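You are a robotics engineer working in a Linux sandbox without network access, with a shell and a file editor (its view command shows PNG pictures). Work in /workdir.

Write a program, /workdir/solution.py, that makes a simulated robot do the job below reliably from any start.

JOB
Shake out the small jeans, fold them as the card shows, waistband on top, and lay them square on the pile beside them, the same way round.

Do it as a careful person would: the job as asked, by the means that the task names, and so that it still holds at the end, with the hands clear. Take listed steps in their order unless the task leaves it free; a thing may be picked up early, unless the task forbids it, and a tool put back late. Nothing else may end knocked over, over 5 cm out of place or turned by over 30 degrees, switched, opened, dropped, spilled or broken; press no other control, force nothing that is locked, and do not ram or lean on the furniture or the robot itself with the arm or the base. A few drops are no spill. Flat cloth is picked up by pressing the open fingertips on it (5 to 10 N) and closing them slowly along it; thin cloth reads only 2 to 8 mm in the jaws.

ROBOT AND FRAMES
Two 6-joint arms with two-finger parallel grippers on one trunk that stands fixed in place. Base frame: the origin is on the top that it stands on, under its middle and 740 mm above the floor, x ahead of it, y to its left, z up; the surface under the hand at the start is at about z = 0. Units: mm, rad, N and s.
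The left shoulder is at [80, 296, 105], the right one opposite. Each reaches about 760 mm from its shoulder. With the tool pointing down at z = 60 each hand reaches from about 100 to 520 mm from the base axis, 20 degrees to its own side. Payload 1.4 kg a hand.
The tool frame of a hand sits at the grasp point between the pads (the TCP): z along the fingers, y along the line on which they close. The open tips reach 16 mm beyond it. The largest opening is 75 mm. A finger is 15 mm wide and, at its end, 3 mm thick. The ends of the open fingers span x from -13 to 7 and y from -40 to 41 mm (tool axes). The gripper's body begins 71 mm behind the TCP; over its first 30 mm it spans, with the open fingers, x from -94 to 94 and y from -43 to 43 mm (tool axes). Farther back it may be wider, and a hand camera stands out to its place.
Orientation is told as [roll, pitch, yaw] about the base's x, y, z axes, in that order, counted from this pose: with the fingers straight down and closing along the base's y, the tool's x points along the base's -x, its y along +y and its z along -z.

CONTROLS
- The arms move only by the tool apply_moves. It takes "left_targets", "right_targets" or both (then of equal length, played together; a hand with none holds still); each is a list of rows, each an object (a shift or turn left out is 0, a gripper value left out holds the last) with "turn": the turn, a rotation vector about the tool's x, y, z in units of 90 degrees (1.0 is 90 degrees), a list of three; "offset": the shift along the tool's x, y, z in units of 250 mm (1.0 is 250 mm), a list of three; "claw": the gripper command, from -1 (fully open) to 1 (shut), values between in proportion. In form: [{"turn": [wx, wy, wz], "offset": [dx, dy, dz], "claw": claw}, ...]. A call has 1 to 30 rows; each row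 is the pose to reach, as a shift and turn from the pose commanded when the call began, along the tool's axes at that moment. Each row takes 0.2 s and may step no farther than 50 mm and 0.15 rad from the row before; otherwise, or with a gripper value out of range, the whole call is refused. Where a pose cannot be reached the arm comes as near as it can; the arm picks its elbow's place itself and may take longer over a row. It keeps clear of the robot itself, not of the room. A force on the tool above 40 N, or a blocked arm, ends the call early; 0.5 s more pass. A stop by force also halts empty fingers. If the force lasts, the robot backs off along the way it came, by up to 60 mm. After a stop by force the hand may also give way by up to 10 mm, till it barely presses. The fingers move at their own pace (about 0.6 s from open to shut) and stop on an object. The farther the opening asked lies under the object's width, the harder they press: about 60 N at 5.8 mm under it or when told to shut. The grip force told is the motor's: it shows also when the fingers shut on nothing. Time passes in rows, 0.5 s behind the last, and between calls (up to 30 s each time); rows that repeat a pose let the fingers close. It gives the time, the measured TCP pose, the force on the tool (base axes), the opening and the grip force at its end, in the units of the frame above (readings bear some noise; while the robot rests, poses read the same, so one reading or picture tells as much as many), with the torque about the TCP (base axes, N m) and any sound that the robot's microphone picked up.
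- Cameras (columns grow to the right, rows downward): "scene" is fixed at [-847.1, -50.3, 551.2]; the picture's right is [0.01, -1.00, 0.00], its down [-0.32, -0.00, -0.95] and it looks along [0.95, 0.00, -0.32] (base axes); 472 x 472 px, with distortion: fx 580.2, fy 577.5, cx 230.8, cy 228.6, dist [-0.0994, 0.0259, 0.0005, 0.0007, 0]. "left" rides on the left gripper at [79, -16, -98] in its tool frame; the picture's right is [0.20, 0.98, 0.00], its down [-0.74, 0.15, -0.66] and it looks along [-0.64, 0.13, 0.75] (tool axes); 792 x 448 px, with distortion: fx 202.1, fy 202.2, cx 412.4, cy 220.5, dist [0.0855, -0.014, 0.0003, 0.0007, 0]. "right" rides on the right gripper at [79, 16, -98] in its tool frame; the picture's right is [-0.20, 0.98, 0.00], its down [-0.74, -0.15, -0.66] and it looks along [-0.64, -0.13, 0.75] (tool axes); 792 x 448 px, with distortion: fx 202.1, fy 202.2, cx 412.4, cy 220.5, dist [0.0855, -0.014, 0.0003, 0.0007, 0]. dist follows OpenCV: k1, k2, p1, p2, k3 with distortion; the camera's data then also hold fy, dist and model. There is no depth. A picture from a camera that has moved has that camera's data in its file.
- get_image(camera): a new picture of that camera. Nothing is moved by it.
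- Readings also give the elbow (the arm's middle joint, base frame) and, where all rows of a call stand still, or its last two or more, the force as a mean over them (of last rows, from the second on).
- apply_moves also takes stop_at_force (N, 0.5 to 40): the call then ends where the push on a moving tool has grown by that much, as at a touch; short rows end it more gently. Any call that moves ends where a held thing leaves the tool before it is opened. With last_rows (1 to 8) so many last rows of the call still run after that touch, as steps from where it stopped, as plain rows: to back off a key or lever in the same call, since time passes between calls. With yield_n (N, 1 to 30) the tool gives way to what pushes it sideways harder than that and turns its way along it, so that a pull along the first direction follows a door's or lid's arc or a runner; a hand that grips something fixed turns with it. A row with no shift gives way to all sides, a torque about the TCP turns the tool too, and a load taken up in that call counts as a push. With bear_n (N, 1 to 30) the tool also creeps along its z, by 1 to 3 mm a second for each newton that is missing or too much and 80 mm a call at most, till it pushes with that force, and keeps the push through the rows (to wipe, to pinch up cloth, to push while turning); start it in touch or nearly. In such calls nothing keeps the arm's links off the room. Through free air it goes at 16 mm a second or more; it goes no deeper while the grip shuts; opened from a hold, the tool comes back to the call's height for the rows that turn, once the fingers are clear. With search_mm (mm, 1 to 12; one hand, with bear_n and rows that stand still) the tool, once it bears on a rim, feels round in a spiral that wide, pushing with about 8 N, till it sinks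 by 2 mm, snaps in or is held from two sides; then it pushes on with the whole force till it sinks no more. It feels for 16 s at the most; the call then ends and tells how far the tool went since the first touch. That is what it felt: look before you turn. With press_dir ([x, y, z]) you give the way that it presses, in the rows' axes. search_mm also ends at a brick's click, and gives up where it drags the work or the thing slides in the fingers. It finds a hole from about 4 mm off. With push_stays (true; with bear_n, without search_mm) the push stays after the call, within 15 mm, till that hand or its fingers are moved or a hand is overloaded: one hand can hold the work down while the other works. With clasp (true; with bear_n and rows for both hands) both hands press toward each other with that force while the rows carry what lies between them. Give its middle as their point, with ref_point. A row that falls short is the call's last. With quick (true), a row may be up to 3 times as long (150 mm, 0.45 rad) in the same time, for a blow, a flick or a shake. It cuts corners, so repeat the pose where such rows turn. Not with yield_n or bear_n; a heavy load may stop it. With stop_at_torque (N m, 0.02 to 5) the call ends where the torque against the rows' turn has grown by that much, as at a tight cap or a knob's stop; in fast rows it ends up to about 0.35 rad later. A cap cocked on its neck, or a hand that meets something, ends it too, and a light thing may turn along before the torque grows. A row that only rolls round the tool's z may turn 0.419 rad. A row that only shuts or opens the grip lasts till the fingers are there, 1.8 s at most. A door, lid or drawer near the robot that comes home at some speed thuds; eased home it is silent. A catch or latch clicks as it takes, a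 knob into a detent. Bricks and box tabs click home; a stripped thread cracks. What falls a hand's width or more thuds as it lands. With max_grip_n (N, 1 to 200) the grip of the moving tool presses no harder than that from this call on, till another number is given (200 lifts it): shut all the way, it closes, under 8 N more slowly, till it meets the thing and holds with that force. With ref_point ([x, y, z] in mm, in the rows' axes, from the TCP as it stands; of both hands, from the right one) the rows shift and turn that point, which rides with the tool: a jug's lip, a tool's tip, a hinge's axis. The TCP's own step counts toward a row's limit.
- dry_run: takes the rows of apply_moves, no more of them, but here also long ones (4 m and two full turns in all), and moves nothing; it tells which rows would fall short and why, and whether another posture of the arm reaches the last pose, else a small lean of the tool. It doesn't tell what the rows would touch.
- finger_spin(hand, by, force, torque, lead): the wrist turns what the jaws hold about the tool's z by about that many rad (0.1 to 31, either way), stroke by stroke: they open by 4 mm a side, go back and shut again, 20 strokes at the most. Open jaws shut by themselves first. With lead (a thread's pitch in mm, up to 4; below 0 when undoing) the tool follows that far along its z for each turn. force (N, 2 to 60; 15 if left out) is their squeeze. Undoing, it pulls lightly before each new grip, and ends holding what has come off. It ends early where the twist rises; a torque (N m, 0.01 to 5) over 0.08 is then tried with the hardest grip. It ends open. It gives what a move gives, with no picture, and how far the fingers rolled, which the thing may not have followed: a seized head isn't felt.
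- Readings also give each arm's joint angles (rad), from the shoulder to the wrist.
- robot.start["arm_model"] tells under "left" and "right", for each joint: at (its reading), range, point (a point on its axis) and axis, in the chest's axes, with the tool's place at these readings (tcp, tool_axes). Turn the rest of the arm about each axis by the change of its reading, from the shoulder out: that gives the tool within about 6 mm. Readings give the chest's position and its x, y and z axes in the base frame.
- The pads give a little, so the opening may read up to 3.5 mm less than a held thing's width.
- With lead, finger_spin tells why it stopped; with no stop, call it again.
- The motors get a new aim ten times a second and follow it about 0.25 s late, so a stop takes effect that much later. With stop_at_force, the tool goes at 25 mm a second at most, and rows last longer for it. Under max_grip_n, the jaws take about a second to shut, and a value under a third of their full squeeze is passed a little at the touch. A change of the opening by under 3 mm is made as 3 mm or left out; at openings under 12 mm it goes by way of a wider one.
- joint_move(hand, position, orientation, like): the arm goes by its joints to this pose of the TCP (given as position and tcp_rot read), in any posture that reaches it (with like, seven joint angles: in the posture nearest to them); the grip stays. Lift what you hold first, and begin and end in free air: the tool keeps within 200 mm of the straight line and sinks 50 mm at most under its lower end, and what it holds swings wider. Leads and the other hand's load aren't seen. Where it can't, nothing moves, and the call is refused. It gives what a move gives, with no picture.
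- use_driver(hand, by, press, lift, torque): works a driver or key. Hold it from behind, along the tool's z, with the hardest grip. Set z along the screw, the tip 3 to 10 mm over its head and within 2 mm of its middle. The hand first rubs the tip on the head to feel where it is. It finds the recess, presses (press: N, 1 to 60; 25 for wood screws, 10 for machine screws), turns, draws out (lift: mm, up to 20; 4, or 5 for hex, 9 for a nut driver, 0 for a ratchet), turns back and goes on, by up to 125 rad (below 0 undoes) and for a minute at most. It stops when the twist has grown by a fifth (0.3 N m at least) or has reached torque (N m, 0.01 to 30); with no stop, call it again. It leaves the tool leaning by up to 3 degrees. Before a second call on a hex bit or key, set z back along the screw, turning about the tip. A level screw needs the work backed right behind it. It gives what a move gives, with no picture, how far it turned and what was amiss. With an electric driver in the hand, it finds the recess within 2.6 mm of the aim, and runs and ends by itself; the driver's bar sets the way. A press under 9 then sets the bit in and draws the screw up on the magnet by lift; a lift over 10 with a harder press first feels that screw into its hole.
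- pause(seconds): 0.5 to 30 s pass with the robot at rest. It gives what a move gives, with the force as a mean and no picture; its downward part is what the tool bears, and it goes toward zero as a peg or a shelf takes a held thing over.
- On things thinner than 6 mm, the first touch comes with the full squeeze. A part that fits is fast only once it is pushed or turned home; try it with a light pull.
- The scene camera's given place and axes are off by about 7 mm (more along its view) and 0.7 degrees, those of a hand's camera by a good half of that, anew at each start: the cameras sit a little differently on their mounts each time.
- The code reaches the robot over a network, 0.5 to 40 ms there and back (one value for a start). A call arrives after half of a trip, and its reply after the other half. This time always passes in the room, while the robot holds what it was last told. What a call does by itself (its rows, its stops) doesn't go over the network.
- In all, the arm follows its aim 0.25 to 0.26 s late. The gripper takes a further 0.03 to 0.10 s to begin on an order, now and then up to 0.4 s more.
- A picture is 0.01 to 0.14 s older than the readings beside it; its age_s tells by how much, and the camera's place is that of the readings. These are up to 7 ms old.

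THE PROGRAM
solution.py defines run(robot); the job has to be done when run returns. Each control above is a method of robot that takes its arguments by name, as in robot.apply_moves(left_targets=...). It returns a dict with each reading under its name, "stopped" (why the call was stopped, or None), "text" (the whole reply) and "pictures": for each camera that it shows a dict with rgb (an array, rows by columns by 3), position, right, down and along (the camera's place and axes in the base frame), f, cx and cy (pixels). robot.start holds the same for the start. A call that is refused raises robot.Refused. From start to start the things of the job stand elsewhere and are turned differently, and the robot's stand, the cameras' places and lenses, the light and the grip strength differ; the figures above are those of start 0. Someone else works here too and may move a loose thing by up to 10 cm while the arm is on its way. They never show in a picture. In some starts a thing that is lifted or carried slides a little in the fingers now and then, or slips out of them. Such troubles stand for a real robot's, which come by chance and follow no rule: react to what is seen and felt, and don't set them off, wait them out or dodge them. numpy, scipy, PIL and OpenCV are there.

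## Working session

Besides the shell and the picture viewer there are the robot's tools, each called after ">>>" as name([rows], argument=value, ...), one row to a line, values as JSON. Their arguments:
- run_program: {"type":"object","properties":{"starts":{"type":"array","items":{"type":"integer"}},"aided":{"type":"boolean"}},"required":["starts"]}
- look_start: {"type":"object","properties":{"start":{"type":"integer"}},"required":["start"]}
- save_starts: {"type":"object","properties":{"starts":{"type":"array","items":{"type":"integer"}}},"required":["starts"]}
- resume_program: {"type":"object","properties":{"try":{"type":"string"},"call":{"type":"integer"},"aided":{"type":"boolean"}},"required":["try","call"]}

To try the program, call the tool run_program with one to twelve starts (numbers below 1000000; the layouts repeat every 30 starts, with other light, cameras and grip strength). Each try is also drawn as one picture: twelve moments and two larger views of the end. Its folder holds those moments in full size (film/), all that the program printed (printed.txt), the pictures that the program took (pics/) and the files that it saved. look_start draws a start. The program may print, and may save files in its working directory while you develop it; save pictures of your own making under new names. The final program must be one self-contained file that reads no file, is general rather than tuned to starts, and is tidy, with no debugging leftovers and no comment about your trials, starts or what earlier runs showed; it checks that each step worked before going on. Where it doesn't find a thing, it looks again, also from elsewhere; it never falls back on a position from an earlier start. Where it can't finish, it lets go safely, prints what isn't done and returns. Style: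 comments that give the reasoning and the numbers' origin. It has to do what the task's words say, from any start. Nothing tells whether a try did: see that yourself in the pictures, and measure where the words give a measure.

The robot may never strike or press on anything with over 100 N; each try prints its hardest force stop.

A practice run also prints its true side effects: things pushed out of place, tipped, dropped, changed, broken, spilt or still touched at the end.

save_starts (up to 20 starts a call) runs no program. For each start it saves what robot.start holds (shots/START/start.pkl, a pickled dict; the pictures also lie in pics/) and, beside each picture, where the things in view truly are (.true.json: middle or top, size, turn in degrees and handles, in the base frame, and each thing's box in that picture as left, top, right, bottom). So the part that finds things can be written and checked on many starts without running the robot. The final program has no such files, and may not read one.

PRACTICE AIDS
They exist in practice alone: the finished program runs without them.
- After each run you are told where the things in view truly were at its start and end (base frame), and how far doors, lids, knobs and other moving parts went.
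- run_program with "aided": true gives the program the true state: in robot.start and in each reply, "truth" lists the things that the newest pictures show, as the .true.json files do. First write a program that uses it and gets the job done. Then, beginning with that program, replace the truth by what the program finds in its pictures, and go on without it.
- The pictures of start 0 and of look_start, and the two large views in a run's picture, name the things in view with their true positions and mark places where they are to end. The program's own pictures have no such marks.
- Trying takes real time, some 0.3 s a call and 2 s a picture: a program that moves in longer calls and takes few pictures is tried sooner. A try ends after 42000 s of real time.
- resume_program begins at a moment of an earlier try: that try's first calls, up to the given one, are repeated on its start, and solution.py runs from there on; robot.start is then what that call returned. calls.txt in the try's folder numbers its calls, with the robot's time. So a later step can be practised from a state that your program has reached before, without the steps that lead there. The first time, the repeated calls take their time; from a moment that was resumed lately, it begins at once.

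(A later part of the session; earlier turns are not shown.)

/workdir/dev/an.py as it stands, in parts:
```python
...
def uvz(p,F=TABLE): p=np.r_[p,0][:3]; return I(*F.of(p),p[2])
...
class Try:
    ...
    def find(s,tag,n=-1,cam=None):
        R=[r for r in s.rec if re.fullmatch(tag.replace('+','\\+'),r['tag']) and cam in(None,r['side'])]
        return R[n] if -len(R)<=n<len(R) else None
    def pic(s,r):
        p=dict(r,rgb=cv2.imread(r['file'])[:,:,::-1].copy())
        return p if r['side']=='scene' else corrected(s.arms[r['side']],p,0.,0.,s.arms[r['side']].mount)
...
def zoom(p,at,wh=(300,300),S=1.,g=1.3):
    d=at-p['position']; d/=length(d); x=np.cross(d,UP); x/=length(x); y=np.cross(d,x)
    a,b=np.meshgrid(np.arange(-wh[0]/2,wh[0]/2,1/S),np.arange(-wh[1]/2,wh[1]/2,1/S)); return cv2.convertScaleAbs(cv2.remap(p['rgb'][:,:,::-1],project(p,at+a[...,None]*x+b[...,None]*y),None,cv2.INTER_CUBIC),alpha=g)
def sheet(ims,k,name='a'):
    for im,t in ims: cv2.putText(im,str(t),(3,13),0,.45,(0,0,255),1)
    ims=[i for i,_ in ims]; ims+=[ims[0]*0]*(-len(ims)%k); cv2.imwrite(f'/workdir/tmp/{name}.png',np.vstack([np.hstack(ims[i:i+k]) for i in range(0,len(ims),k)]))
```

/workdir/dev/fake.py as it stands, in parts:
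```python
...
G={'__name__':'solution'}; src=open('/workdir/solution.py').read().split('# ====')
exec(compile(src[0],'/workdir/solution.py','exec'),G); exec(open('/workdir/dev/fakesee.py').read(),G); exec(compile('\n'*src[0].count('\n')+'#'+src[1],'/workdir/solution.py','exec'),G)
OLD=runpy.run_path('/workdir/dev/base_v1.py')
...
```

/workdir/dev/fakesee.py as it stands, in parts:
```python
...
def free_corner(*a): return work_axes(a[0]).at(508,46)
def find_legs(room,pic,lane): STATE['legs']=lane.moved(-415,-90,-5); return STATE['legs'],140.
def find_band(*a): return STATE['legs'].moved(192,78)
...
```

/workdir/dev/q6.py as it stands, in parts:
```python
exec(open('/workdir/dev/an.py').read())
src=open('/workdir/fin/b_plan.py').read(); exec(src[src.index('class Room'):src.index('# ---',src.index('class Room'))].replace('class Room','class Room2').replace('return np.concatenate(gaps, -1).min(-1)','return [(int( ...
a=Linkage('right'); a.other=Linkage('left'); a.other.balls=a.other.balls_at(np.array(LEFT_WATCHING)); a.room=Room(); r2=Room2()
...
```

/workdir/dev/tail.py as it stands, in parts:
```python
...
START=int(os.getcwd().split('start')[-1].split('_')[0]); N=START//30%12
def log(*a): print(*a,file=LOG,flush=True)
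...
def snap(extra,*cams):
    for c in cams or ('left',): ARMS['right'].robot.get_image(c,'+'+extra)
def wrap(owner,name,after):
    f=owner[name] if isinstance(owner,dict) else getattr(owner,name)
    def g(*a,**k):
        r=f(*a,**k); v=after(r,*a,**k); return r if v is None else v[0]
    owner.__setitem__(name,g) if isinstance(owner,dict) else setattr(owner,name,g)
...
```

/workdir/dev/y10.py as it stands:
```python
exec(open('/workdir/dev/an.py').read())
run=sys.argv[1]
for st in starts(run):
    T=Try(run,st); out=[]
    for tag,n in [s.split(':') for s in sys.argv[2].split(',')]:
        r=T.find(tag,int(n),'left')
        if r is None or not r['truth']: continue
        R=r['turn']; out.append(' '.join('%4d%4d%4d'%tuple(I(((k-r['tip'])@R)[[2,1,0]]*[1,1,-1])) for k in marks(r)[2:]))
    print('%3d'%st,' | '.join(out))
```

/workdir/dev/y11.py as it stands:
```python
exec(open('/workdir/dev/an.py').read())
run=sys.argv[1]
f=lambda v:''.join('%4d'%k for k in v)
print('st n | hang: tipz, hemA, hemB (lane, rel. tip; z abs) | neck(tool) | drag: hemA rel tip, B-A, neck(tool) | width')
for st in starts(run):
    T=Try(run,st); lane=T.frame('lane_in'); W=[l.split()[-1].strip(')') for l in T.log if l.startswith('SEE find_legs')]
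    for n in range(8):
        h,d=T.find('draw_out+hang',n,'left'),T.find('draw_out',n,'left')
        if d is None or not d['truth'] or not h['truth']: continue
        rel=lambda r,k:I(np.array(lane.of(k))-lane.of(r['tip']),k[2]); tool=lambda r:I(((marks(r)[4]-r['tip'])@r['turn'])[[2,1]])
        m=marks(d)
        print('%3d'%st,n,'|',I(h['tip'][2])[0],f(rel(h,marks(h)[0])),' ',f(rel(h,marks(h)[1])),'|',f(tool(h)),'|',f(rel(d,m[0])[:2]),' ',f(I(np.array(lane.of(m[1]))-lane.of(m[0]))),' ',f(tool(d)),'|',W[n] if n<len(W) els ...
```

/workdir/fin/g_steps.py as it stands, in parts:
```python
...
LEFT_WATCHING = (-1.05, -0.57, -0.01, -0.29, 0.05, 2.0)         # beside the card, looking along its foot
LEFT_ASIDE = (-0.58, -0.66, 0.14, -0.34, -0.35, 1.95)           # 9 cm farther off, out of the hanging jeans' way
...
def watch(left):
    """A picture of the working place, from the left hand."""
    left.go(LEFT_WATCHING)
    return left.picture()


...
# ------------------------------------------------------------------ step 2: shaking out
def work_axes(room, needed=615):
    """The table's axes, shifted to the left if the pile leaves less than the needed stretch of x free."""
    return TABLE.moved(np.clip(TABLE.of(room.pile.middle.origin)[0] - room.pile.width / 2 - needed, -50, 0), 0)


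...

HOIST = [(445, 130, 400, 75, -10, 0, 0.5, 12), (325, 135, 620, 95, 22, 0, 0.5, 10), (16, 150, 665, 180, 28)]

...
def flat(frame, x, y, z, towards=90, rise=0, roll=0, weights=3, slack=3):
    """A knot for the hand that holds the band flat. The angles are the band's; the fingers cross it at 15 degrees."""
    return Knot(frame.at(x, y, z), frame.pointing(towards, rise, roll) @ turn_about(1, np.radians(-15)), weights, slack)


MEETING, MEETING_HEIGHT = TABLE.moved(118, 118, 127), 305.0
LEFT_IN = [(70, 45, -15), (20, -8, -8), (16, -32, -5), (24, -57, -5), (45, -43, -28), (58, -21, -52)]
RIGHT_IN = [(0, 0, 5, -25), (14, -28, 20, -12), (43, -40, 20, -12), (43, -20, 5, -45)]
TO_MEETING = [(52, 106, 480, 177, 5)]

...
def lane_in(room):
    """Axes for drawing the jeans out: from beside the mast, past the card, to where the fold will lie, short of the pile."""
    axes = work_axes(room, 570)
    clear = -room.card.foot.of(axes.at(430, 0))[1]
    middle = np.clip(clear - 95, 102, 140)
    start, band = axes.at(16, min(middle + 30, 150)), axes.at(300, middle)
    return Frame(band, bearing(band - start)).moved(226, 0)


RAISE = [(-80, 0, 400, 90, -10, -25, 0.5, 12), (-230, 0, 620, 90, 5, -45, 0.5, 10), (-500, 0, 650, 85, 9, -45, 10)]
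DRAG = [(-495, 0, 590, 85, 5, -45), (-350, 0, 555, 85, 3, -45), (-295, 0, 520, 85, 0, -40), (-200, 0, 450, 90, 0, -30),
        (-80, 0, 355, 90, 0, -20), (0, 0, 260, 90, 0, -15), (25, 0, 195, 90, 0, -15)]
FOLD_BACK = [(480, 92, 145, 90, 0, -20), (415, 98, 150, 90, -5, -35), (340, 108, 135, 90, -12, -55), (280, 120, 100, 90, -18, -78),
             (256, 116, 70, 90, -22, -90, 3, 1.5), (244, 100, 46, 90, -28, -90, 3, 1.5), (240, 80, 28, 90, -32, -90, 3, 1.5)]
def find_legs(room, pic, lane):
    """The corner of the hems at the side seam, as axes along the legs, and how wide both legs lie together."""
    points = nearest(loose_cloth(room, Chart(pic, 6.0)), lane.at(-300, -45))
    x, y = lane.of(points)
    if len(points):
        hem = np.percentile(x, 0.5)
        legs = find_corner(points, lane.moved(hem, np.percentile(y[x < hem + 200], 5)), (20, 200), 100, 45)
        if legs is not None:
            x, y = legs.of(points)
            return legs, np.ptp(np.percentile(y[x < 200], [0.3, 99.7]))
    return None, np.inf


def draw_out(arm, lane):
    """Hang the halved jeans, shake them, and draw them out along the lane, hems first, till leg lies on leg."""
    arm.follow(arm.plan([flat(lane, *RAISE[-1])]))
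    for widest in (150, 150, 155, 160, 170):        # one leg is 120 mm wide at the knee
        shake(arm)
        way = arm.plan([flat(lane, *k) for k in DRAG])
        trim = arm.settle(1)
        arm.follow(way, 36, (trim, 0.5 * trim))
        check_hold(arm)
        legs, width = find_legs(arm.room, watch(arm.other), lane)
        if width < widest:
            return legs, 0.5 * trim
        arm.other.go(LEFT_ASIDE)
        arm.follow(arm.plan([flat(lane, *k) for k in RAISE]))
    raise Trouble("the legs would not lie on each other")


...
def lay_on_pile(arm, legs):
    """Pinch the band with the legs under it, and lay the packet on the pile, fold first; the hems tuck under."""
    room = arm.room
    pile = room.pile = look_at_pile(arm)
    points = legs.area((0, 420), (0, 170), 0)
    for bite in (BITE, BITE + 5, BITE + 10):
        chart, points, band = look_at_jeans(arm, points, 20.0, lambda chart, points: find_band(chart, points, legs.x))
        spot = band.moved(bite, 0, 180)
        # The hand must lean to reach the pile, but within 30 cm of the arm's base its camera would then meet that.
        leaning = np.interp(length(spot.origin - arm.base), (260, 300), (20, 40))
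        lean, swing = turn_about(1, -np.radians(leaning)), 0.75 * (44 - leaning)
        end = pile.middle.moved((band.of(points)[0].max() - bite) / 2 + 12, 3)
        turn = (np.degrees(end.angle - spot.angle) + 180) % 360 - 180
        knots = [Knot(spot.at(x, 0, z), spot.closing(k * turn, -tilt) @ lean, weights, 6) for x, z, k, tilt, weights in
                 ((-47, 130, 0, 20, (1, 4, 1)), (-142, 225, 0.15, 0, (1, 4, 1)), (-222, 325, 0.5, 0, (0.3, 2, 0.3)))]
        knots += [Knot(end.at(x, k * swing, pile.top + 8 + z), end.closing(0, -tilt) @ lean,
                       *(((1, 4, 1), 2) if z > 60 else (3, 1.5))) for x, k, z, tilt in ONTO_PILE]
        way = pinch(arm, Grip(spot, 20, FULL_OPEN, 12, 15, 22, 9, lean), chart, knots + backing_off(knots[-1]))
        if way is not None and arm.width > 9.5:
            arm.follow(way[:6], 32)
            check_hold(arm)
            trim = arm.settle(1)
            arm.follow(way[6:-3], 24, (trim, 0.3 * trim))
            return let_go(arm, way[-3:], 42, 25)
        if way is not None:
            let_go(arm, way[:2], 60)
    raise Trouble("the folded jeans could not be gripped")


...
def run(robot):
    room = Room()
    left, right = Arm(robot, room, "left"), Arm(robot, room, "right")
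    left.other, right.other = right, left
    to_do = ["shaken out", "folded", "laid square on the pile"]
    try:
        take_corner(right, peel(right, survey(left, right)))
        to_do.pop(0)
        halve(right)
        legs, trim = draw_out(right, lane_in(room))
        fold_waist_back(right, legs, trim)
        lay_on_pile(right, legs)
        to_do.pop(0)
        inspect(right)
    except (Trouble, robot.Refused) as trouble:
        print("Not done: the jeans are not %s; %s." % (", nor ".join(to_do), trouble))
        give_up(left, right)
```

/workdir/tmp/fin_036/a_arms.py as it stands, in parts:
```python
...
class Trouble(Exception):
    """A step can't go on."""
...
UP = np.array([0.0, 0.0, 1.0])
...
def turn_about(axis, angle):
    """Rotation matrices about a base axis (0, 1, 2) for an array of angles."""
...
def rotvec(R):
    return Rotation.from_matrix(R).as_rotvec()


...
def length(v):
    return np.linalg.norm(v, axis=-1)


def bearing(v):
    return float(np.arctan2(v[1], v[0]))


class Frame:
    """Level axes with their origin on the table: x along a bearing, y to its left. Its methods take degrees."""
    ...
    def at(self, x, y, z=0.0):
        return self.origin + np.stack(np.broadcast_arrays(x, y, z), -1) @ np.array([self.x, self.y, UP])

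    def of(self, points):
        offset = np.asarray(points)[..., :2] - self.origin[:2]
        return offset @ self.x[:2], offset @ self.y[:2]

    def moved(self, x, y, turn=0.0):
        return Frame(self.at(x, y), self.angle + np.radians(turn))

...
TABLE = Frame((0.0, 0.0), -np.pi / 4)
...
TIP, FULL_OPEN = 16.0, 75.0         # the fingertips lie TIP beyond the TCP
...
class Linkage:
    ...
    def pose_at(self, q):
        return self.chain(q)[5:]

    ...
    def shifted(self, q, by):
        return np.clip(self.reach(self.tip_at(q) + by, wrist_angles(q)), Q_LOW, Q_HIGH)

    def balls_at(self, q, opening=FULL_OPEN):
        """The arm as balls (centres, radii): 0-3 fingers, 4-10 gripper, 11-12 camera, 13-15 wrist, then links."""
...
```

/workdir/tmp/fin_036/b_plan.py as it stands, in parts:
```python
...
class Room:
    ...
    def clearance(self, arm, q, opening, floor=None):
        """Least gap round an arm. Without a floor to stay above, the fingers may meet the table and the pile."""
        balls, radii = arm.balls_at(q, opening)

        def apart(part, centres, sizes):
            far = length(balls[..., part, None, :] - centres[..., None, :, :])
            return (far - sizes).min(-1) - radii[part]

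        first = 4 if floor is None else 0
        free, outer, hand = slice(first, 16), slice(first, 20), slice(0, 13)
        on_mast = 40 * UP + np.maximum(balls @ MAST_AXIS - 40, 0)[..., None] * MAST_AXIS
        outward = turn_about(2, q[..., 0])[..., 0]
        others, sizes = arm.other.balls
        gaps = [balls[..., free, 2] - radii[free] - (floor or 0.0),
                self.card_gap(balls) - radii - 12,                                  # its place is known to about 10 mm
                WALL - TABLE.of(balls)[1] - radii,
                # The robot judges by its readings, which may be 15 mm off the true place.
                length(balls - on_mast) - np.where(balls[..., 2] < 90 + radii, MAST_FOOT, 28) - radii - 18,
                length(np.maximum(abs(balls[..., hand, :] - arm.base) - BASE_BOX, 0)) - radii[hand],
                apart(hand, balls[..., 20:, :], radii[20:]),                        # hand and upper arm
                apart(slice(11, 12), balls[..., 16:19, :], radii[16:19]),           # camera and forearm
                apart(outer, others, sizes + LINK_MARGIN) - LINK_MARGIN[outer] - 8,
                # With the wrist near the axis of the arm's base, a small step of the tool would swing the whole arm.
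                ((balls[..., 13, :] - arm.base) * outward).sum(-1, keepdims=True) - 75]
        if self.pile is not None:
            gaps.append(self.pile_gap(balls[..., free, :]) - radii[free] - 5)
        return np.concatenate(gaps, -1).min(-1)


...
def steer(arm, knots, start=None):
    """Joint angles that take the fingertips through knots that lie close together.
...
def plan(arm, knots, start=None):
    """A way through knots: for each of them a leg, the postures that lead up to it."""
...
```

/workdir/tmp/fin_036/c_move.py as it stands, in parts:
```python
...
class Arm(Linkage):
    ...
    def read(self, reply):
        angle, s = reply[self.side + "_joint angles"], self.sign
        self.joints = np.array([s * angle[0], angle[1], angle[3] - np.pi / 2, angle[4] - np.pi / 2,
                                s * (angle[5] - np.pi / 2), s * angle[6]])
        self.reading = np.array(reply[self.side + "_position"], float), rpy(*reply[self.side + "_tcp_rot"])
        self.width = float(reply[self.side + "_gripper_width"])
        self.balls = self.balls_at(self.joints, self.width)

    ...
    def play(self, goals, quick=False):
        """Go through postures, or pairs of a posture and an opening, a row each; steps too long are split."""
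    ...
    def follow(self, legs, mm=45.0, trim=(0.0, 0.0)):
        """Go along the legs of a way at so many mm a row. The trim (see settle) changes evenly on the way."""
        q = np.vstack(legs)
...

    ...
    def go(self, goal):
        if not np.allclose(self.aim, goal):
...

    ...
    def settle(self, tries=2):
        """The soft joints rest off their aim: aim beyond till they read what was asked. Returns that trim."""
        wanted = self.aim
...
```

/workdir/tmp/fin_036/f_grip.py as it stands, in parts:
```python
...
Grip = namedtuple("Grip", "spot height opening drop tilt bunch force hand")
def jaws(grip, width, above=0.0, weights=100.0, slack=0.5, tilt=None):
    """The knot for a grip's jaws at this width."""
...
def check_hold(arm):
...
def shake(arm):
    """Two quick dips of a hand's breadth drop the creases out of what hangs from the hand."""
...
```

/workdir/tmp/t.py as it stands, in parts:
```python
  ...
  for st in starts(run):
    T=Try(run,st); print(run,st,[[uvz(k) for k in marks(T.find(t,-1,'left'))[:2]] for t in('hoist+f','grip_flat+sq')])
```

View /workdir/tmp/a.png

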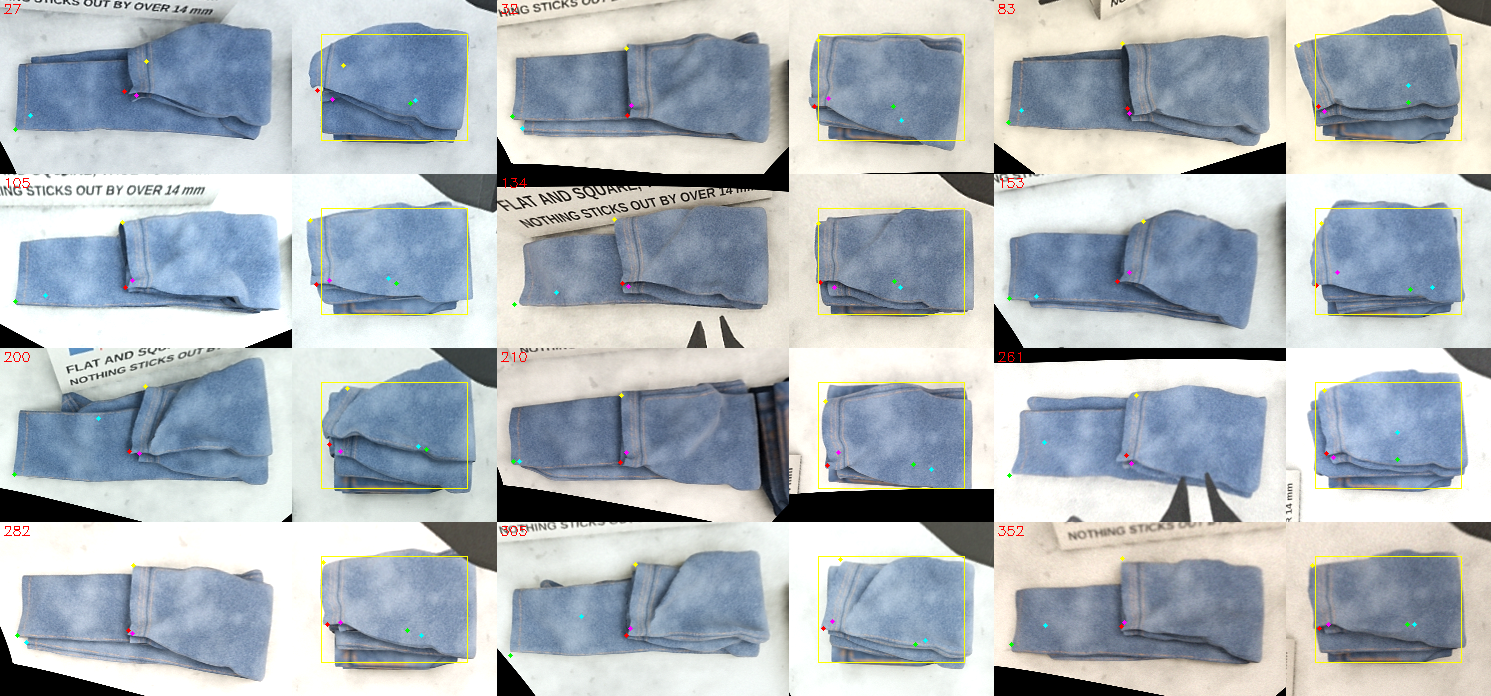

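```bash
cd /workdir; cat > dev/z3.py <<'E'
exec(open('/workdir/dev/an.py').read())
run=sys.argv[1]; ims=[]; W=int(os.environ.get('W',190))
for st in sys.argv[2:]:
    T=Try(run,st); band=MEETING
    R=lambda tag,n:cv2.convertScaleAbs(cv2.imread(T.find(tag,n,'right')['file'])[::-1,::-1][:,150:598],alpha=1.5)
    ims.append((R('grip_flat+sq',0),f'{st} Lshut')); ims.append((R('grip_flat+sq',1),'open')); ims.append((R('grip_flat+sq',2),'shut'))
    for n in (0,1,3): ims.append((zoom(T.pic(T.find('grip_flat+sq',n,'left')),band.at(30,0,200),(300,300),W/300),f'L {n}'))
    ims.append((R('draw_out+hang',0),'R hang'))
    r=T.find('draw_out+hang',0,'scene'); ims.append((zoom(T.pic(r),r['tip']-300*UP,(700,700),W/700),'hang'))
sheet([(cv2.resize(i,(W,W)),t) for i,t in ims],8)
E
python3 dev/z3.py 037 32 153 210 27 200 305; python3 dev/y10.py 037 "grip_flat+f:0,grip_flat+sq:0,grip_flat+sq:1,grip_flat+sq:3,draw_out+f:0"; python3 dev/y11.py 037
```

```text
 27   -2   3   5    1   6  -5   82 -50 -41 |   -2  -1   5    0   1  -4   81 -60 -45 |   -1 -14   7    3   4   8  105 -26 -12 |  -27  -2  63  -15  21  52   76 -30  35 |  -32  26  85  -30  45  65   -6 106  34
 32  -10  -3  14   13   2   2   71 -48 -38 |  -10  -3  15   13   0   1   71 -50 -43 |  -10 -12  13   15   3   8   95 -20 -19 |  -37  -3  70  -11  10  59   60 -38  35 |  -35  11  78  -12  25  66   20  74  38
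 83   -1  -6   7   -2  -3   5   73 -51 -44 |   -2  -6   6   -3  -4   6   68 -62 -52 |    1 -13  -2    4  14   3   99 -23 -38 |  -28  -2  55  -26   3  55   71 -25  24 |  -28  16  68  -25  22  65   55  59  40
105  -13  -4  12    0  -1   7   27 -78 -31 |  -13  -4  11    1   0   6   56 -59 -23 |  -15 -17   2    2   1   4   78 -29  -6 |  -44  -3  59  -23   6  54   45 -45  42 |  -46  17  75  -23  21  70  -52 -18  -3
134   -8  -2   9   -5   1   6   78 -56  -6 |   -8  -1   9   -4   1   6   78 -59 -10 |   -9 -13   6   -6   4   7   93 -24   9 |  -35   0  61  -32   9  58   64 -32  52 |  -35  10  74  -32  20  68  -36 -33  -7
153   -5  -1  12   14  -1   7   39 -75 -60 |   -5  -1  12   13  -1   6   72 -49 -62 |   -5 -17  13   15  -2  16   99 -22 -29 |  -32  -2  72   -9  16  65   63 -34  23 |  -33  20  83  -26  45  66   16  82  14
200   -3  -1   7   13   3  -1   72 -53 -59 |   -3   0   7   13   3  -2   75 -51 -67 |   -6 -11   3   14   7   3  100 -13 -44 |  -32  -3  56  -12   7  49   68 -25   5 |  -33  16  66  -14  23  57   33  73  33
210  -11  -6  15   11  -3   8   53 -69 -38 |  -11  -5  14   10  -3   8   67 -57 -39 |   -8 -19   8   12   2   8   95 -22 -20 |  -35  -3  68  -14   6  60   60 -34  34 |  -33  14  78  -14  26  69   35  65  36
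261   -2   5   5    5   9  11   58 -61 -51 |   -2  -1   9    5   2  15   79 -56 -54 |   -3 -13  11    6  -3  23  105 -25 -22 |  -30  -5  64  -17  15  74   72 -31  34 |  -30  10  82  -32  40  78   11  91  25
282    3   0  10    2   3   8   44 -65 -58 |    3   1   9    2   3   8   68 -51 -59 |    3  -4  11    3  15  13   97 -13 -36 |  -21   2  65  -25  11  61   68 -20  17 |  -25  13  77  -28  23  72   44  67  29
305   -9   7  12   15  11  10   61 -53 -52 |   -9   8  12   15  11  10   73 -42 -58 |   -6 -16   8   11   8  18   94 -12 -34 |  -37   1  65  -13  18  63   64 -20  17 |  -46   8  81  -24  28  78   27  72  38
352   -3  -9   9   15  -7   3   68 -72 -48 |   -3  -9   8   14  -8   2   78 -67 -54 |   -1 -14   4   15  -1   5  105 -26 -28 |  -29  -9  59  -12   5  52   69 -42  24 |  -26  20  72  -10  32  62   19  85  22
st n | hang: tipz, hemA, hemB (lane, rel. tip; z abs) | neck(tool) | drag: hemA rel tip, B-A, neck(tool) | width
 27 0 | 640   26 -57  67     45 -25  73 |   -5 105 | -412 -70     25  22      7  81 | 136
 32 0 | 635   40 -19  65     68 -42  65 |   16  74 | -405 -49     14 -21     32  62 | 138
 83 0 | 639    5 -33  47     40 -13  52 |   52  62 | -439 -88     22  17     65  21 | 133
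105 0 | 637   11 -15  64     45  -5  74 |  -53 -19 | -418 -39     49   7    -36 -55 | 116
134 0 | 638   20 -17  62     46  -4  73 |  -36 -32 | -429 -35     69  14    -39 -57 | 115
153 0 | 642   -1 -65  71     26 -64  76 |   22  82 | -400-109     41   4     27  65 | 122
200 0 | 642   49 -30  53     65   6 103 |   32  73 | -408 -55    145  77     48  55 | 144
210 0 | 636   38  23  67     55 -24  64 |   25  70 | -361 -17     12 -73     41  49 | 209
210 1 | 638   18  16  65     50 -34  64 |   26  70 | -388 -32     19 -45     38  51 | 183
210 2 | 638  -10 -23  64     28 -26  63 |   23  72 | -373 -65      9  -2     34  55 | 139
261 0 | 643   14 -79  74     39 -25  78 |    7  90 | -408-118     51  57     27  78 | 134
282 0 | 639   14 -43  55     46 -69  63 |   38  71 | -430-100     16 -11     61  37 | 142
305 0 | 637   13 -47  59     58 -26  79 |   24  72 | -415 -68    121  50     52  49 | 119
352 0 | 639   17 -32  60     65 -35  71 |   21  84 | -423 -64     57  27     29  64 | 118
```

View /workdir/tmp/a.png

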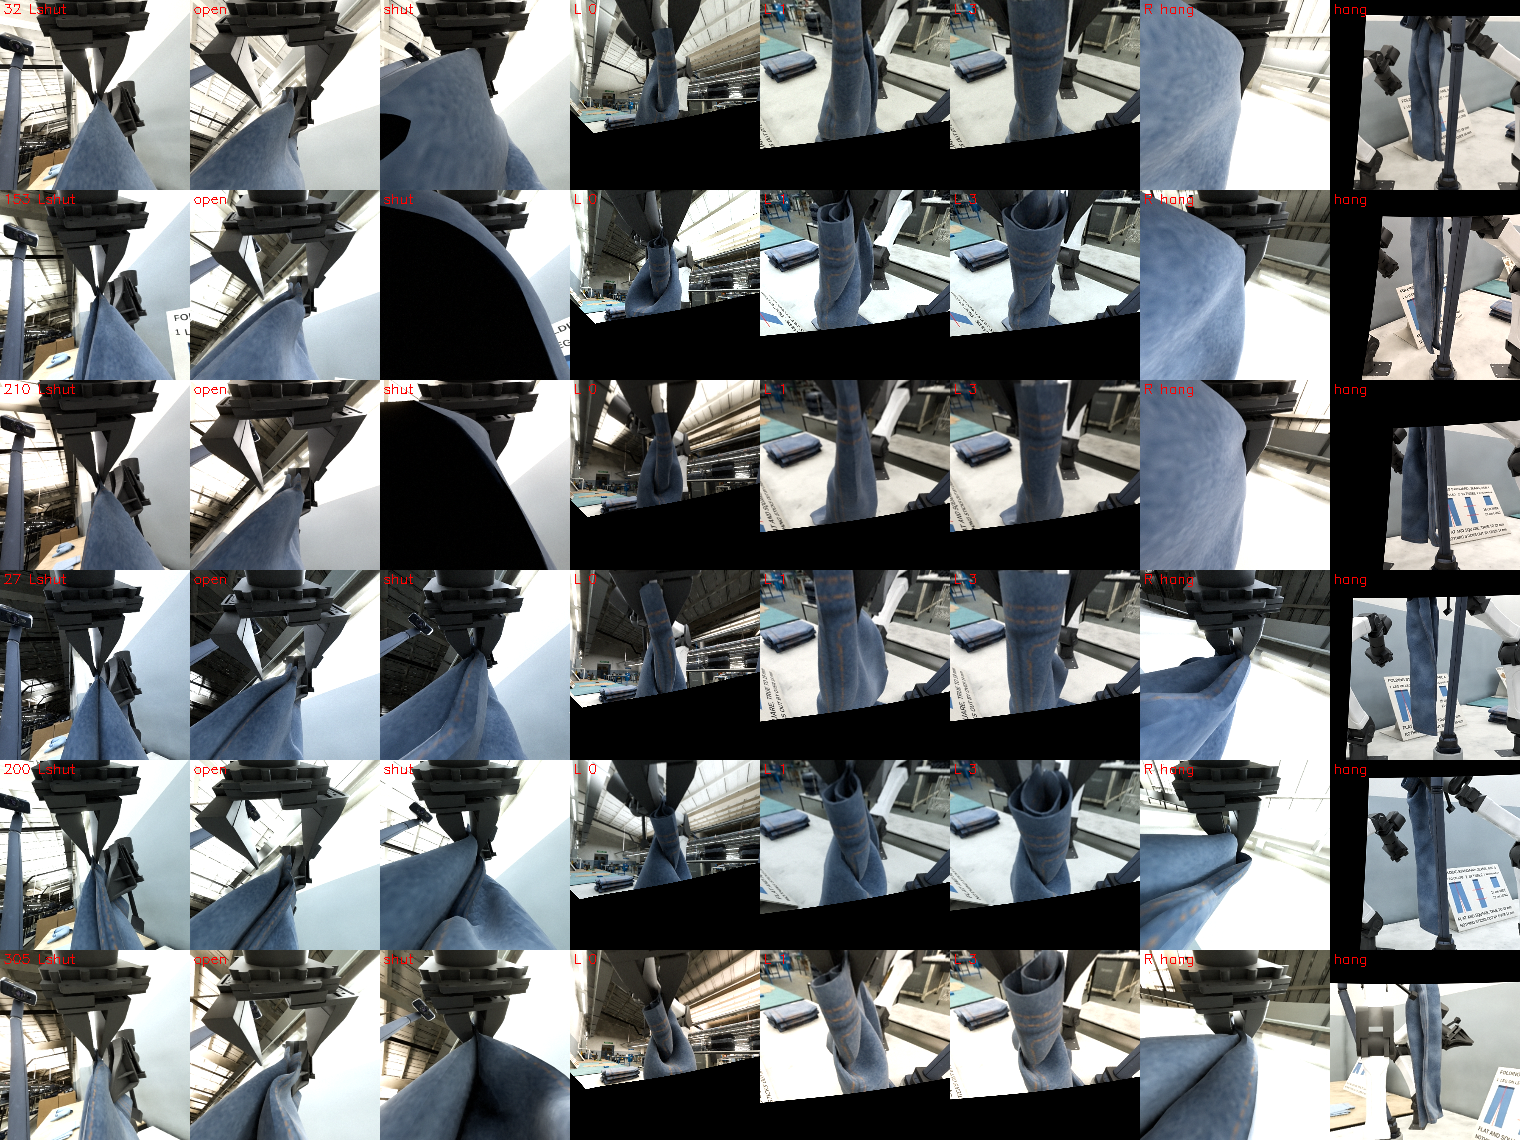

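```bash
cd /workdir
python3 - <<'E'
exec(open('/workdir/dev/an.py').read())
for st in (32,83,210,261):
    T=Try('037',st); last=None
    for r in T.rec:
        p=[k for k in r['pile'] if k['centre'][2]>55]
        if p and (p[0]['yaw'],p[0]['centre'])!=last: last=(p[0]['yaw'],p[0]['centre']); print(st,r['tag'],uvz(r['tip']),last)
class A(Linkage): pass
a=A('right'); a.room=T.room; a.other=A('left'); a.other.balls=a.other.balls_at(np.array(LEFT_WATCHING))
for u in (270,300,330):
  for v in (45,65,85,105):
    o=[]
    for L in (20,25,30,35,40):
        g=Grip(TABLE.moved(u,v,170),20,FULL_OPEN,12,15,22,9,turn_about(1,-np.radians(L))); ks=[jaws(g,75),jaws(g,22)]; q=steer(a,ks); R=a.pose_at(q)[1]
        o.append('%d:%2.0f/%2.0f q2 %.2f'%(L,max(np.degrees(length(rotvec(r.T@k.turn))) for r,k in zip(R,ks)),a.room.clearance(a,q,75.).min(),q[:,2].max()))
    print(u,v,round(length(TABLE.at(u,v)-a.base)),*o,sep='  ')
E
```

```text
32 survey [465, 23, 312] (-45.0, [494.0, -481.0, 64.0])
32 join_corners+shut [518, 87, 5] (-48.0, [495.0, -478.0, 63.0])
32 join_corners+shut [515, 84, 5] (-48.0, [495.0, -478.0, 64.0])
83 survey [465, 22, 311] (-45.0, [494.0, -481.0, 64.0])
83 join_corners+shut [504, 78, 3] (-50.0, [496.0, -481.0, 64.0])
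210 survey [465, 23, 311] (-45.0, [459.0, -445.0, 64.0])
210 join_corners+shut [478, 63, 4] (-48.0, [462.0, -445.0, 63.0])
210 join_corners+shut [476, 63, 4] (-48.0, [462.0, -445.0, 64.0])
261 survey [463, 21, 310] (-45.0, [494.0, -481.0, 64.0])
261 join_corners+shut [499, 53, 7] (-46.0, [495.0, -481.0, 62.0])
261 join_corners+shut [496, 52, 3] (-46.0, [495.0, -481.0, 64.0])
270  45  215  20: 9/ 7 q2 0.78  25:14/ 6 q2 0.83  30:16/ 6 q2 0.90  35:18/ 6 q2 0.96  40:20/ 6 q2 1.02
270  65  235  20: 5/ 7 q2 0.78  25: 9/ 7 q2 0.84  30:11/ 6 q2 0.90  35:13/ 6 q2 0.96  40:15/ 6 q2 1.03
270  85  255  20: 1/12 q2 0.72  25: 2/ 7 q2 0.80  30: 5/ 7 q2 0.88  35: 8/ 7 q2 0.96  40:10/ 7 q2 1.02
270  105  275  20: 0/31 q2 0.66  25: 0/23 q2 0.75  30: 0/17 q2 0.83  35: 0/11 q2 0.92  40: 0/ 7 q2 1.01
300  45  219  20: 8/ 7 q2 0.81  25:13/ 6 q2 0.84  30:17/ 6 q2 0.87  35:22/ 5 q2 0.96  40:25/ 4 q2 0.98
300  65  239  20: 5/ 7 q2 0.80  25: 9/ 7 q2 0.85  30:13/ 6 q2 0.94  35:15/ 6 q2 1.03  40:17/ 6 q2 1.13
300  85  259  20: 0/15 q2 0.75  25: 1/ 7 q2 0.84  30: 5/ 7 q2 0.92  35: 8/ 6 q2 1.01  40: 9/ 6 q2 1.10
300  105  278  20: 0/33 q2 0.68  25: 0/26 q2 0.77  30: 0/20 q2 0.86  35: 0/16 q2 0.96  40: 0/12 q2 1.05
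330  45  228  20: 3/ 7 q2 0.89  25: 7/ 7 q2 0.97  30:10/ 6 q2 1.04  35:12/ 6 q2 1.12  40:13/ 6 q2 1.20
330  65  247  20: 0/15 q2 0.83  25: 0/ 9 q2 0.92  30: 1/ 7 q2 1.00  35: 3/ 7 q2 1.09  40: 5/ 7 q2 1.17
330  85  266  20: 0/28 q2 0.76  25: 0/23 q2 0.85  30: 0/19 q2 0.94  35: 0/17 q2 1.03  40: 0/15 q2 1.12
330  105  285  20: 0/43 q2 0.69  25: 0/37 q2 0.79  30: 0/33 q2 0.88  35: 0/31 q2 0.97  40: 0/24 q2 1.06
```

```bash
cd /workdir; cp -r fin tmp/fin_037; cat > dev/sub.py <<'E'
def sub(f,a,b):
    f='/workdir/'+f; s=open(f).read(); assert s.count(a)==1,(f,a,s.count(a)); open(f,'w').write(s.replace(a,b))
E
python3 - <<'E'
exec(open('/workdir/dev/sub.py').read())
sub('fin/b_plan.py','- radii[free] - 5)','- radii[free] - 15)')
f='fin/g_steps.py'
sub(f,'needed=615','needed=630')
sub(f,'(16, 150, 665, 180, 28)]','(16, 150, 665, 140, 28)]')
sub(f,'TO_MEETING = [(52, 106, 480, 177, 5)]','TO_MEETING = [(30, 150, 600, 140, 20), (150, 140, 530, 140, 10), (250, 130, 400, 140, -5), (200, 120, 320, 155, -15)]')
sub(f,'''    start, band = axes.at(16, min(middle + 30, 150)), axes.at(300, middle)
    return Frame(band, bearing(band - start)).moved(226, 0)
''','''    start, band = axes.at(26, min(middle + 30, 150)), axes.at(300, middle)
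    axes = Frame(start, bearing(band - start))
    return axes, min(axes.of(room.pile.middle.origin)[0] - room.pile.width / 2 - 75, 515)
''')
sub(f,'''RAISE = [(-80, 0, 400, 90, -10, -25, 0.5, 12), (-230, 0, 620, 90, 5, -45, 0.5, 10), (-500, 0, 650, 85, 9, -45, 10)]
DRAG = [(-495, 0, 590, 85, 5, -45), (-350, 0, 555, 85, 3, -45), (-295, 0, 520, 85, 0, -40), (-200, 0, 450, 90, 0, -30),
        (-80, 0, 355, 90, 0, -20), (0, 0, 260, 90, 0, -15), (25, 0, 195, 90, 0, -15)]''',
'''RAISE = [(0.8, 400, 90, -10, -25, 0.5, 12), (0.5, 620, 90, 5, -45, 0.5, 10), (0, 650, 85, 9, -45, 10)]
DRAG = [(0.01, 590, 85, 5, -45), (0.3, 555, 85, 3, -45), (0.4, 520, 85, 0, -40), (0.58, 450, 90, 0, -30),
        (0.8, 355, 90, 0, -20), (0.95, 260, 90, 0, -15), (1, 195, 90, 0, -15)]''')
sub(f,'lane.at(-300, -45))','lane.at(200, -45))')
sub(f,'''def draw_out(arm, lane):
    """Hang the halved jeans, shake them, and draw them out along the lane, hems first, till leg lies on leg."""
    arm.follow(arm.plan([flat(lane, *RAISE[-1])]))
''','''def draw_out(arm):
    """Hang the halved jeans, shake them, and draw them out along the lane, hems first, till leg lies on leg."""
    def along_lane(path):
        return arm.plan([flat(lane, share * run, 0, *rest) for share, *rest in path])

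    lane, run = lane_in(arm.room)
    arm.follow(along_lane(RAISE[-1:]))
''')
sub(f,'arm.plan([flat(lane, *k) for k in DRAG])','along_lane(DRAG)')
sub(f,'arm.plan([flat(lane, *k) for k in RAISE])','along_lane(RAISE)')
sub(f,'draw_out(right, lane_in(room))','draw_out(right)')
sub(f,'0.75 * (44 - leaning)','1.1 * (40 - leaning)')
sub('dev/fakesee.py','lane.moved(-415,-90,-5)','lane.moved(85,-90,-5)')
E
cat dev/y11.py
cat > dev/x11.py <<'E'


wrap(Arm,'squeeze',lambda r,a,w:(log('SQ',a.side,w,a.width),snap('sq','left','right'))[3:] or None)
wrap(G,'shake',lambda r,a:snap('hang','right'))
DEEP=START not in (83,200,261,305); log('PAR deep',DEEP)
RIGHT_IN[:]=[(0,0,5,-25),(14,-26,20,-25),(43,-36,20,-22),(43,-20,5,-45)]
if DEEP:
    LEFT_IN[3:]=[(33,-68,-5),(58,-49,-28),(74,-21,-52)]; RIGHT_IN[:]=[(0,0,5,-25),(14,-26,20,-28),(60,-36,20,-28),(60,-20,5,-45)]
    FOLD_BACK[:]=[(k[0],k[1]+d,*k[2:]) for k,d in zip(FOLD_BACK,(10,10,10,10,10,12,15))]
def draw_out(arm):
    def along_lane(path): return arm.plan([flat(lane, share * run, 0, *rest) for share, *rest in path])
    lane, run = lane_in(arm.room); arm.follow(along_lane(RAISE[-1:]))
    for n,widest in enumerate((0, 150, 155, 160, 170)):
        shake(arm); way = along_lane(DRAG); trim = arm.settle(1); Q=(n+N)%2; log('PAR Q',Q)
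        if Q:
            arm.follow([arm.shifted(way[0][-1],10*UP)],36,(trim,trim)); arm.play([way[1][-1]+trim,(way[2][-1]+way[3][-1])/2+trim,way[3][-1]+trim],quick=True); way=way[4:]
        arm.follow(way, 36, (trim, 0.5 * trim)); check_hold(arm)
        legs, width = find_legs(arm.room, watch(arm.other), lane)
        if width < widest: return legs, 0.5 * trim
        arm.other.go(LEFT_ASIDE); arm.follow(along_lane(RAISE))
    raise Trouble("the legs would not lie on each other")
def after_run():
    log('END',REC[-1]['truth']); snap('end','left','scene')
_inspect=inspect
def inspect(a):
    try: _inspect(a)
    except Trouble as t: print(t)
E
dev/mk.sh tail x11; C=200 dev/dry.sh 27 210 | grep -v "peel\|take_c\|END"
```

```text
exec(open('/workdir/dev/an.py').read())
run=sys.argv[1]
f=lambda v:''.join('%4d'%k for k in v)
print('st n | hang: tipz, hemA, hemB (lane, rel. tip; z abs) | neck(tool) | drag: hemA rel tip, B-A, neck(tool) | width')
for st in starts(run):
    T=Try(run,st); lane=T.frame('lane_in'); W=[l.split()[-1].strip(')') for l in T.log if l.startswith('SEE find_legs')]
    for n in range(8):
        h,d=T.find('draw_out+hang',n,'left'),T.find('draw_out',n,'left')
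        if d is None or not d['truth'] or not h['truth']: continue
        rel=lambda r,k:I(np.array(lane.of(k))-lane.of(r['tip']),k[2]); tool=lambda r:I(((marks(r)[4]-r['tip'])@r['turn'])[[2,1]])
        m=marks(d)
        print('%3d'%st,n,'|',I(h['tip'][2])[0],f(rel(h,marks(h)[0])),' ',f(rel(h,marks(h)[1])),'|',f(tool(h)),'|',f(rel(d,m[0])[:2]),' ',f(I(np.array(lane.of(m[1]))-lane.of(m[0]))),' ',f(tool(d)),'|',W[n] if n<len(W) else '')
the jeans stick out from the pile by 493 mm
the jeans stick out from the pile by 464 mm
== 27
PAR deep True
  plan spread gap [32] tip [0, 0, 0, 0, 0, 0, 0] turn ['2/1/3', '3/7/7', '7/4/9', '13/11/17', '4/3/5', '1/1/1', '1/4/5']
  plan join_corners gap [31] tip [0, 0, 0] turn ['1/5/5', '1/3/3', '4/33/33']
  plan join_corners gap [75] tip [0, 0, 0] turn ['4/9/8', '3/18/18', '2/10/10']
  plan join_corners gap [73] tip [0, 0] turn ['1/2/2', '0/5/5']
  plan hoist gap [56] tip [0, 0, 0, 0, 0] turn ['3/2/3', '10/10/13', '9/14/14', '3/7/7', '2/1/2']
  plan grip_flat gap [107] tip [0, 0, 1, 0, 0, 0] turn ['1/2/2', '2/4/4', '6/5/5', '3/7/7', '3/7/7', '1/8/8']
  plan grip_flat gap [59] tip [0, 0, 0, 0, 0, 0] turn ['1/2/2', '1/0/1', '1/0/1', '4/1/4', '0/1/1', '2/1/2']
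SQ left 0 7.0
  plan grip_flat gap [61] tip [0, 0, 0, 0, 0] turn ['4/9/9', '3/4/5', '6/2/6', '5/1/5', '3/2/3']
SQ right 75.0 75.0
SQ right 0 7.0
SQ left 45 45.0
  plan grip_flat gap [17] tip [0, 0] turn ['1/1/1', '4/21/21']
  plan draw_out gap [85] tip [0, 0] turn ['5/2/5', '6/1/6']
  plan draw_out gap [13] tip [0, 0, 0, 0, 0, 0, 0, 0] turn ['3/2/2', '3/2/4', '4/2/3', '3/1/3', '2/3/4', '3/3/4', '6/2/7', '9/2/9']
PAR Q 0
  plan draw_out gap [19] tip [0, 0, 0, 0] turn ['2/1/2', '4/8/8', '4/11/12', '3/1/3']
  plan draw_out gap [13] tip [0, 0, 0, 0, 0, 0, 0, 0] turn ['3/2/3', '2/3/4', '3/2/3', '3/0/3', '2/3/4', '3/3/4', '6/2/7', '9/2/9']
PAR Q 1
  plan fold_waist_back gap [11] tip [0, 0, 0, 0, 0, 0, 0, 0] turn ['1/1/1', '19/13/21', '11/4/10', '1/0/1', '2/1/1', '5/5/4', '3/2/3', '4/3/4']
  plan fold_waist_back gap [19] tip [0, 0, 0, 0] turn ['1/3/3', '3/6/5', '13/13/11', '14/12/11']
  plan lay_on_pile.pinch gap [17] tip [0, 0, 0, 0, 0, 0, 0, 0, 0, 0, 0, 0, 0, 0, 0, 0, 0] turn ['4/0/4', '0/0/0', '0/0/0', '0/0/1', '1/1/1', '3/3/4', '3/5/6', '20/1/20', '24/3/24', '15/2/15', '14/1/14
  move inspect r 16 t 168.0 cpu 0.0 wall 19 tip [732, 29, 346] err [0, 0, 0] F [0, 0, 1] w 14.0 
cpu 17.3
== 210
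PAR deep True
  plan spread gap [21] tip [0, 0, 0, 0, 0, 0, 0] turn ['3/1/3', '3/8/7', '7/3/7', '12/11/16', '3/4/5', '1/1/2', '2/4/5']
  plan join_corners gap [21] tip [0, 0, 0] turn ['2/5/5', '2/2/2', '4/33/33']
  plan join_corners gap [52] tip [0, 0, 0] turn ['4/9/9', '3/18/18', '2/10/10']
  plan join_corners gap [51] tip [0, 0] turn ['1/2/2', '0/5/5']
  plan hoist gap [39] tip [0, 0, 0, 0, 0] turn ['3/2/3', '11/11/14', '9/14/14', '3/7/7', '2/1/2']
  plan grip_flat gap [107] tip [0, 0, 1, 0, 0, 0] turn ['1/2/2', '2/4/4', '6/5/5', '3/7/7', '3/7/7', '1/8/8']
  plan grip_flat gap [59] tip [0, 0, 0, 0, 0, 0] turn ['1/2/2', '1/0/1', '1/0/1', '4/1/4', '0/1/1', '2/1/2']
SQ left 0 7.0
  plan grip_flat gap [61] tip [0, 0, 0, 0, 0] turn ['4/9/9', '3/4/5', '6/2/6', '5/1/5', '3/2/3']
SQ right 75.0 75.0
SQ right 0 7.0
SQ left 45 45.0
  plan grip_flat gap [17] tip [0, 0] turn ['1/1/1', '4/21/21']
  plan draw_out gap [80] tip [0, 0] turn ['5/2/5', '7/2/7']
  plan draw_out gap [32] tip [0, 0, 0, 0, 0, 0, 0, 0] turn ['3/2/2', '4/2/4', '4/2/4', '4/1/5', '1/3/2', '2/4/4', '5/2/5', '9/2/9']
PAR Q 1
  plan draw_out gap [32] tip [0, 0, 0, 0] turn ['3/1/3', '3/8/8', '1/8/8', '5/0/5']
  plan draw_out gap [32] tip [0, 0, 0, 0, 0, 0, 0, 0] turn ['3/2/3', '2/3/3', '3/2/3', '4/2/4', '1/3/2', '2/3/4', '5/2/5', '9/2/9']
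PAR Q 0
  plan fold_waist_back gap [7] tip [0, 0, 0, 0, 0, 0, 0, 0] turn ['2/2/2', '24/23/28', '18/12/19', '9/4/8', '4/6/5', '4/5/4', '3/6/6', '3/5/4']
  plan fold_waist_back gap [19] tip [0, 0, 0, 0] turn ['1/4/4', '1/5/5', '6/7/7', '7/6/5']
  plan lay_on_pile.pinch gap [19] tip [0, 0, 0, 0, 0, 0, 0, 0, 0, 0, 0, 0, 0, 0, 0, 0, 0] turn ['4/1/4', '0/0/0', '0/0/0', '1/0/1', '1/1/1', '3/3/4', '3/5/6', '20/1/20', '20/3/20', '10/2/10', '9/1/9',
  move inspect r 16 t 169.4 cpu 0.0 wall 19 tip [732, 29, 346] err [0, 0, 0] F [0, 0, 0] w 14.0 
cpu 16.6
```

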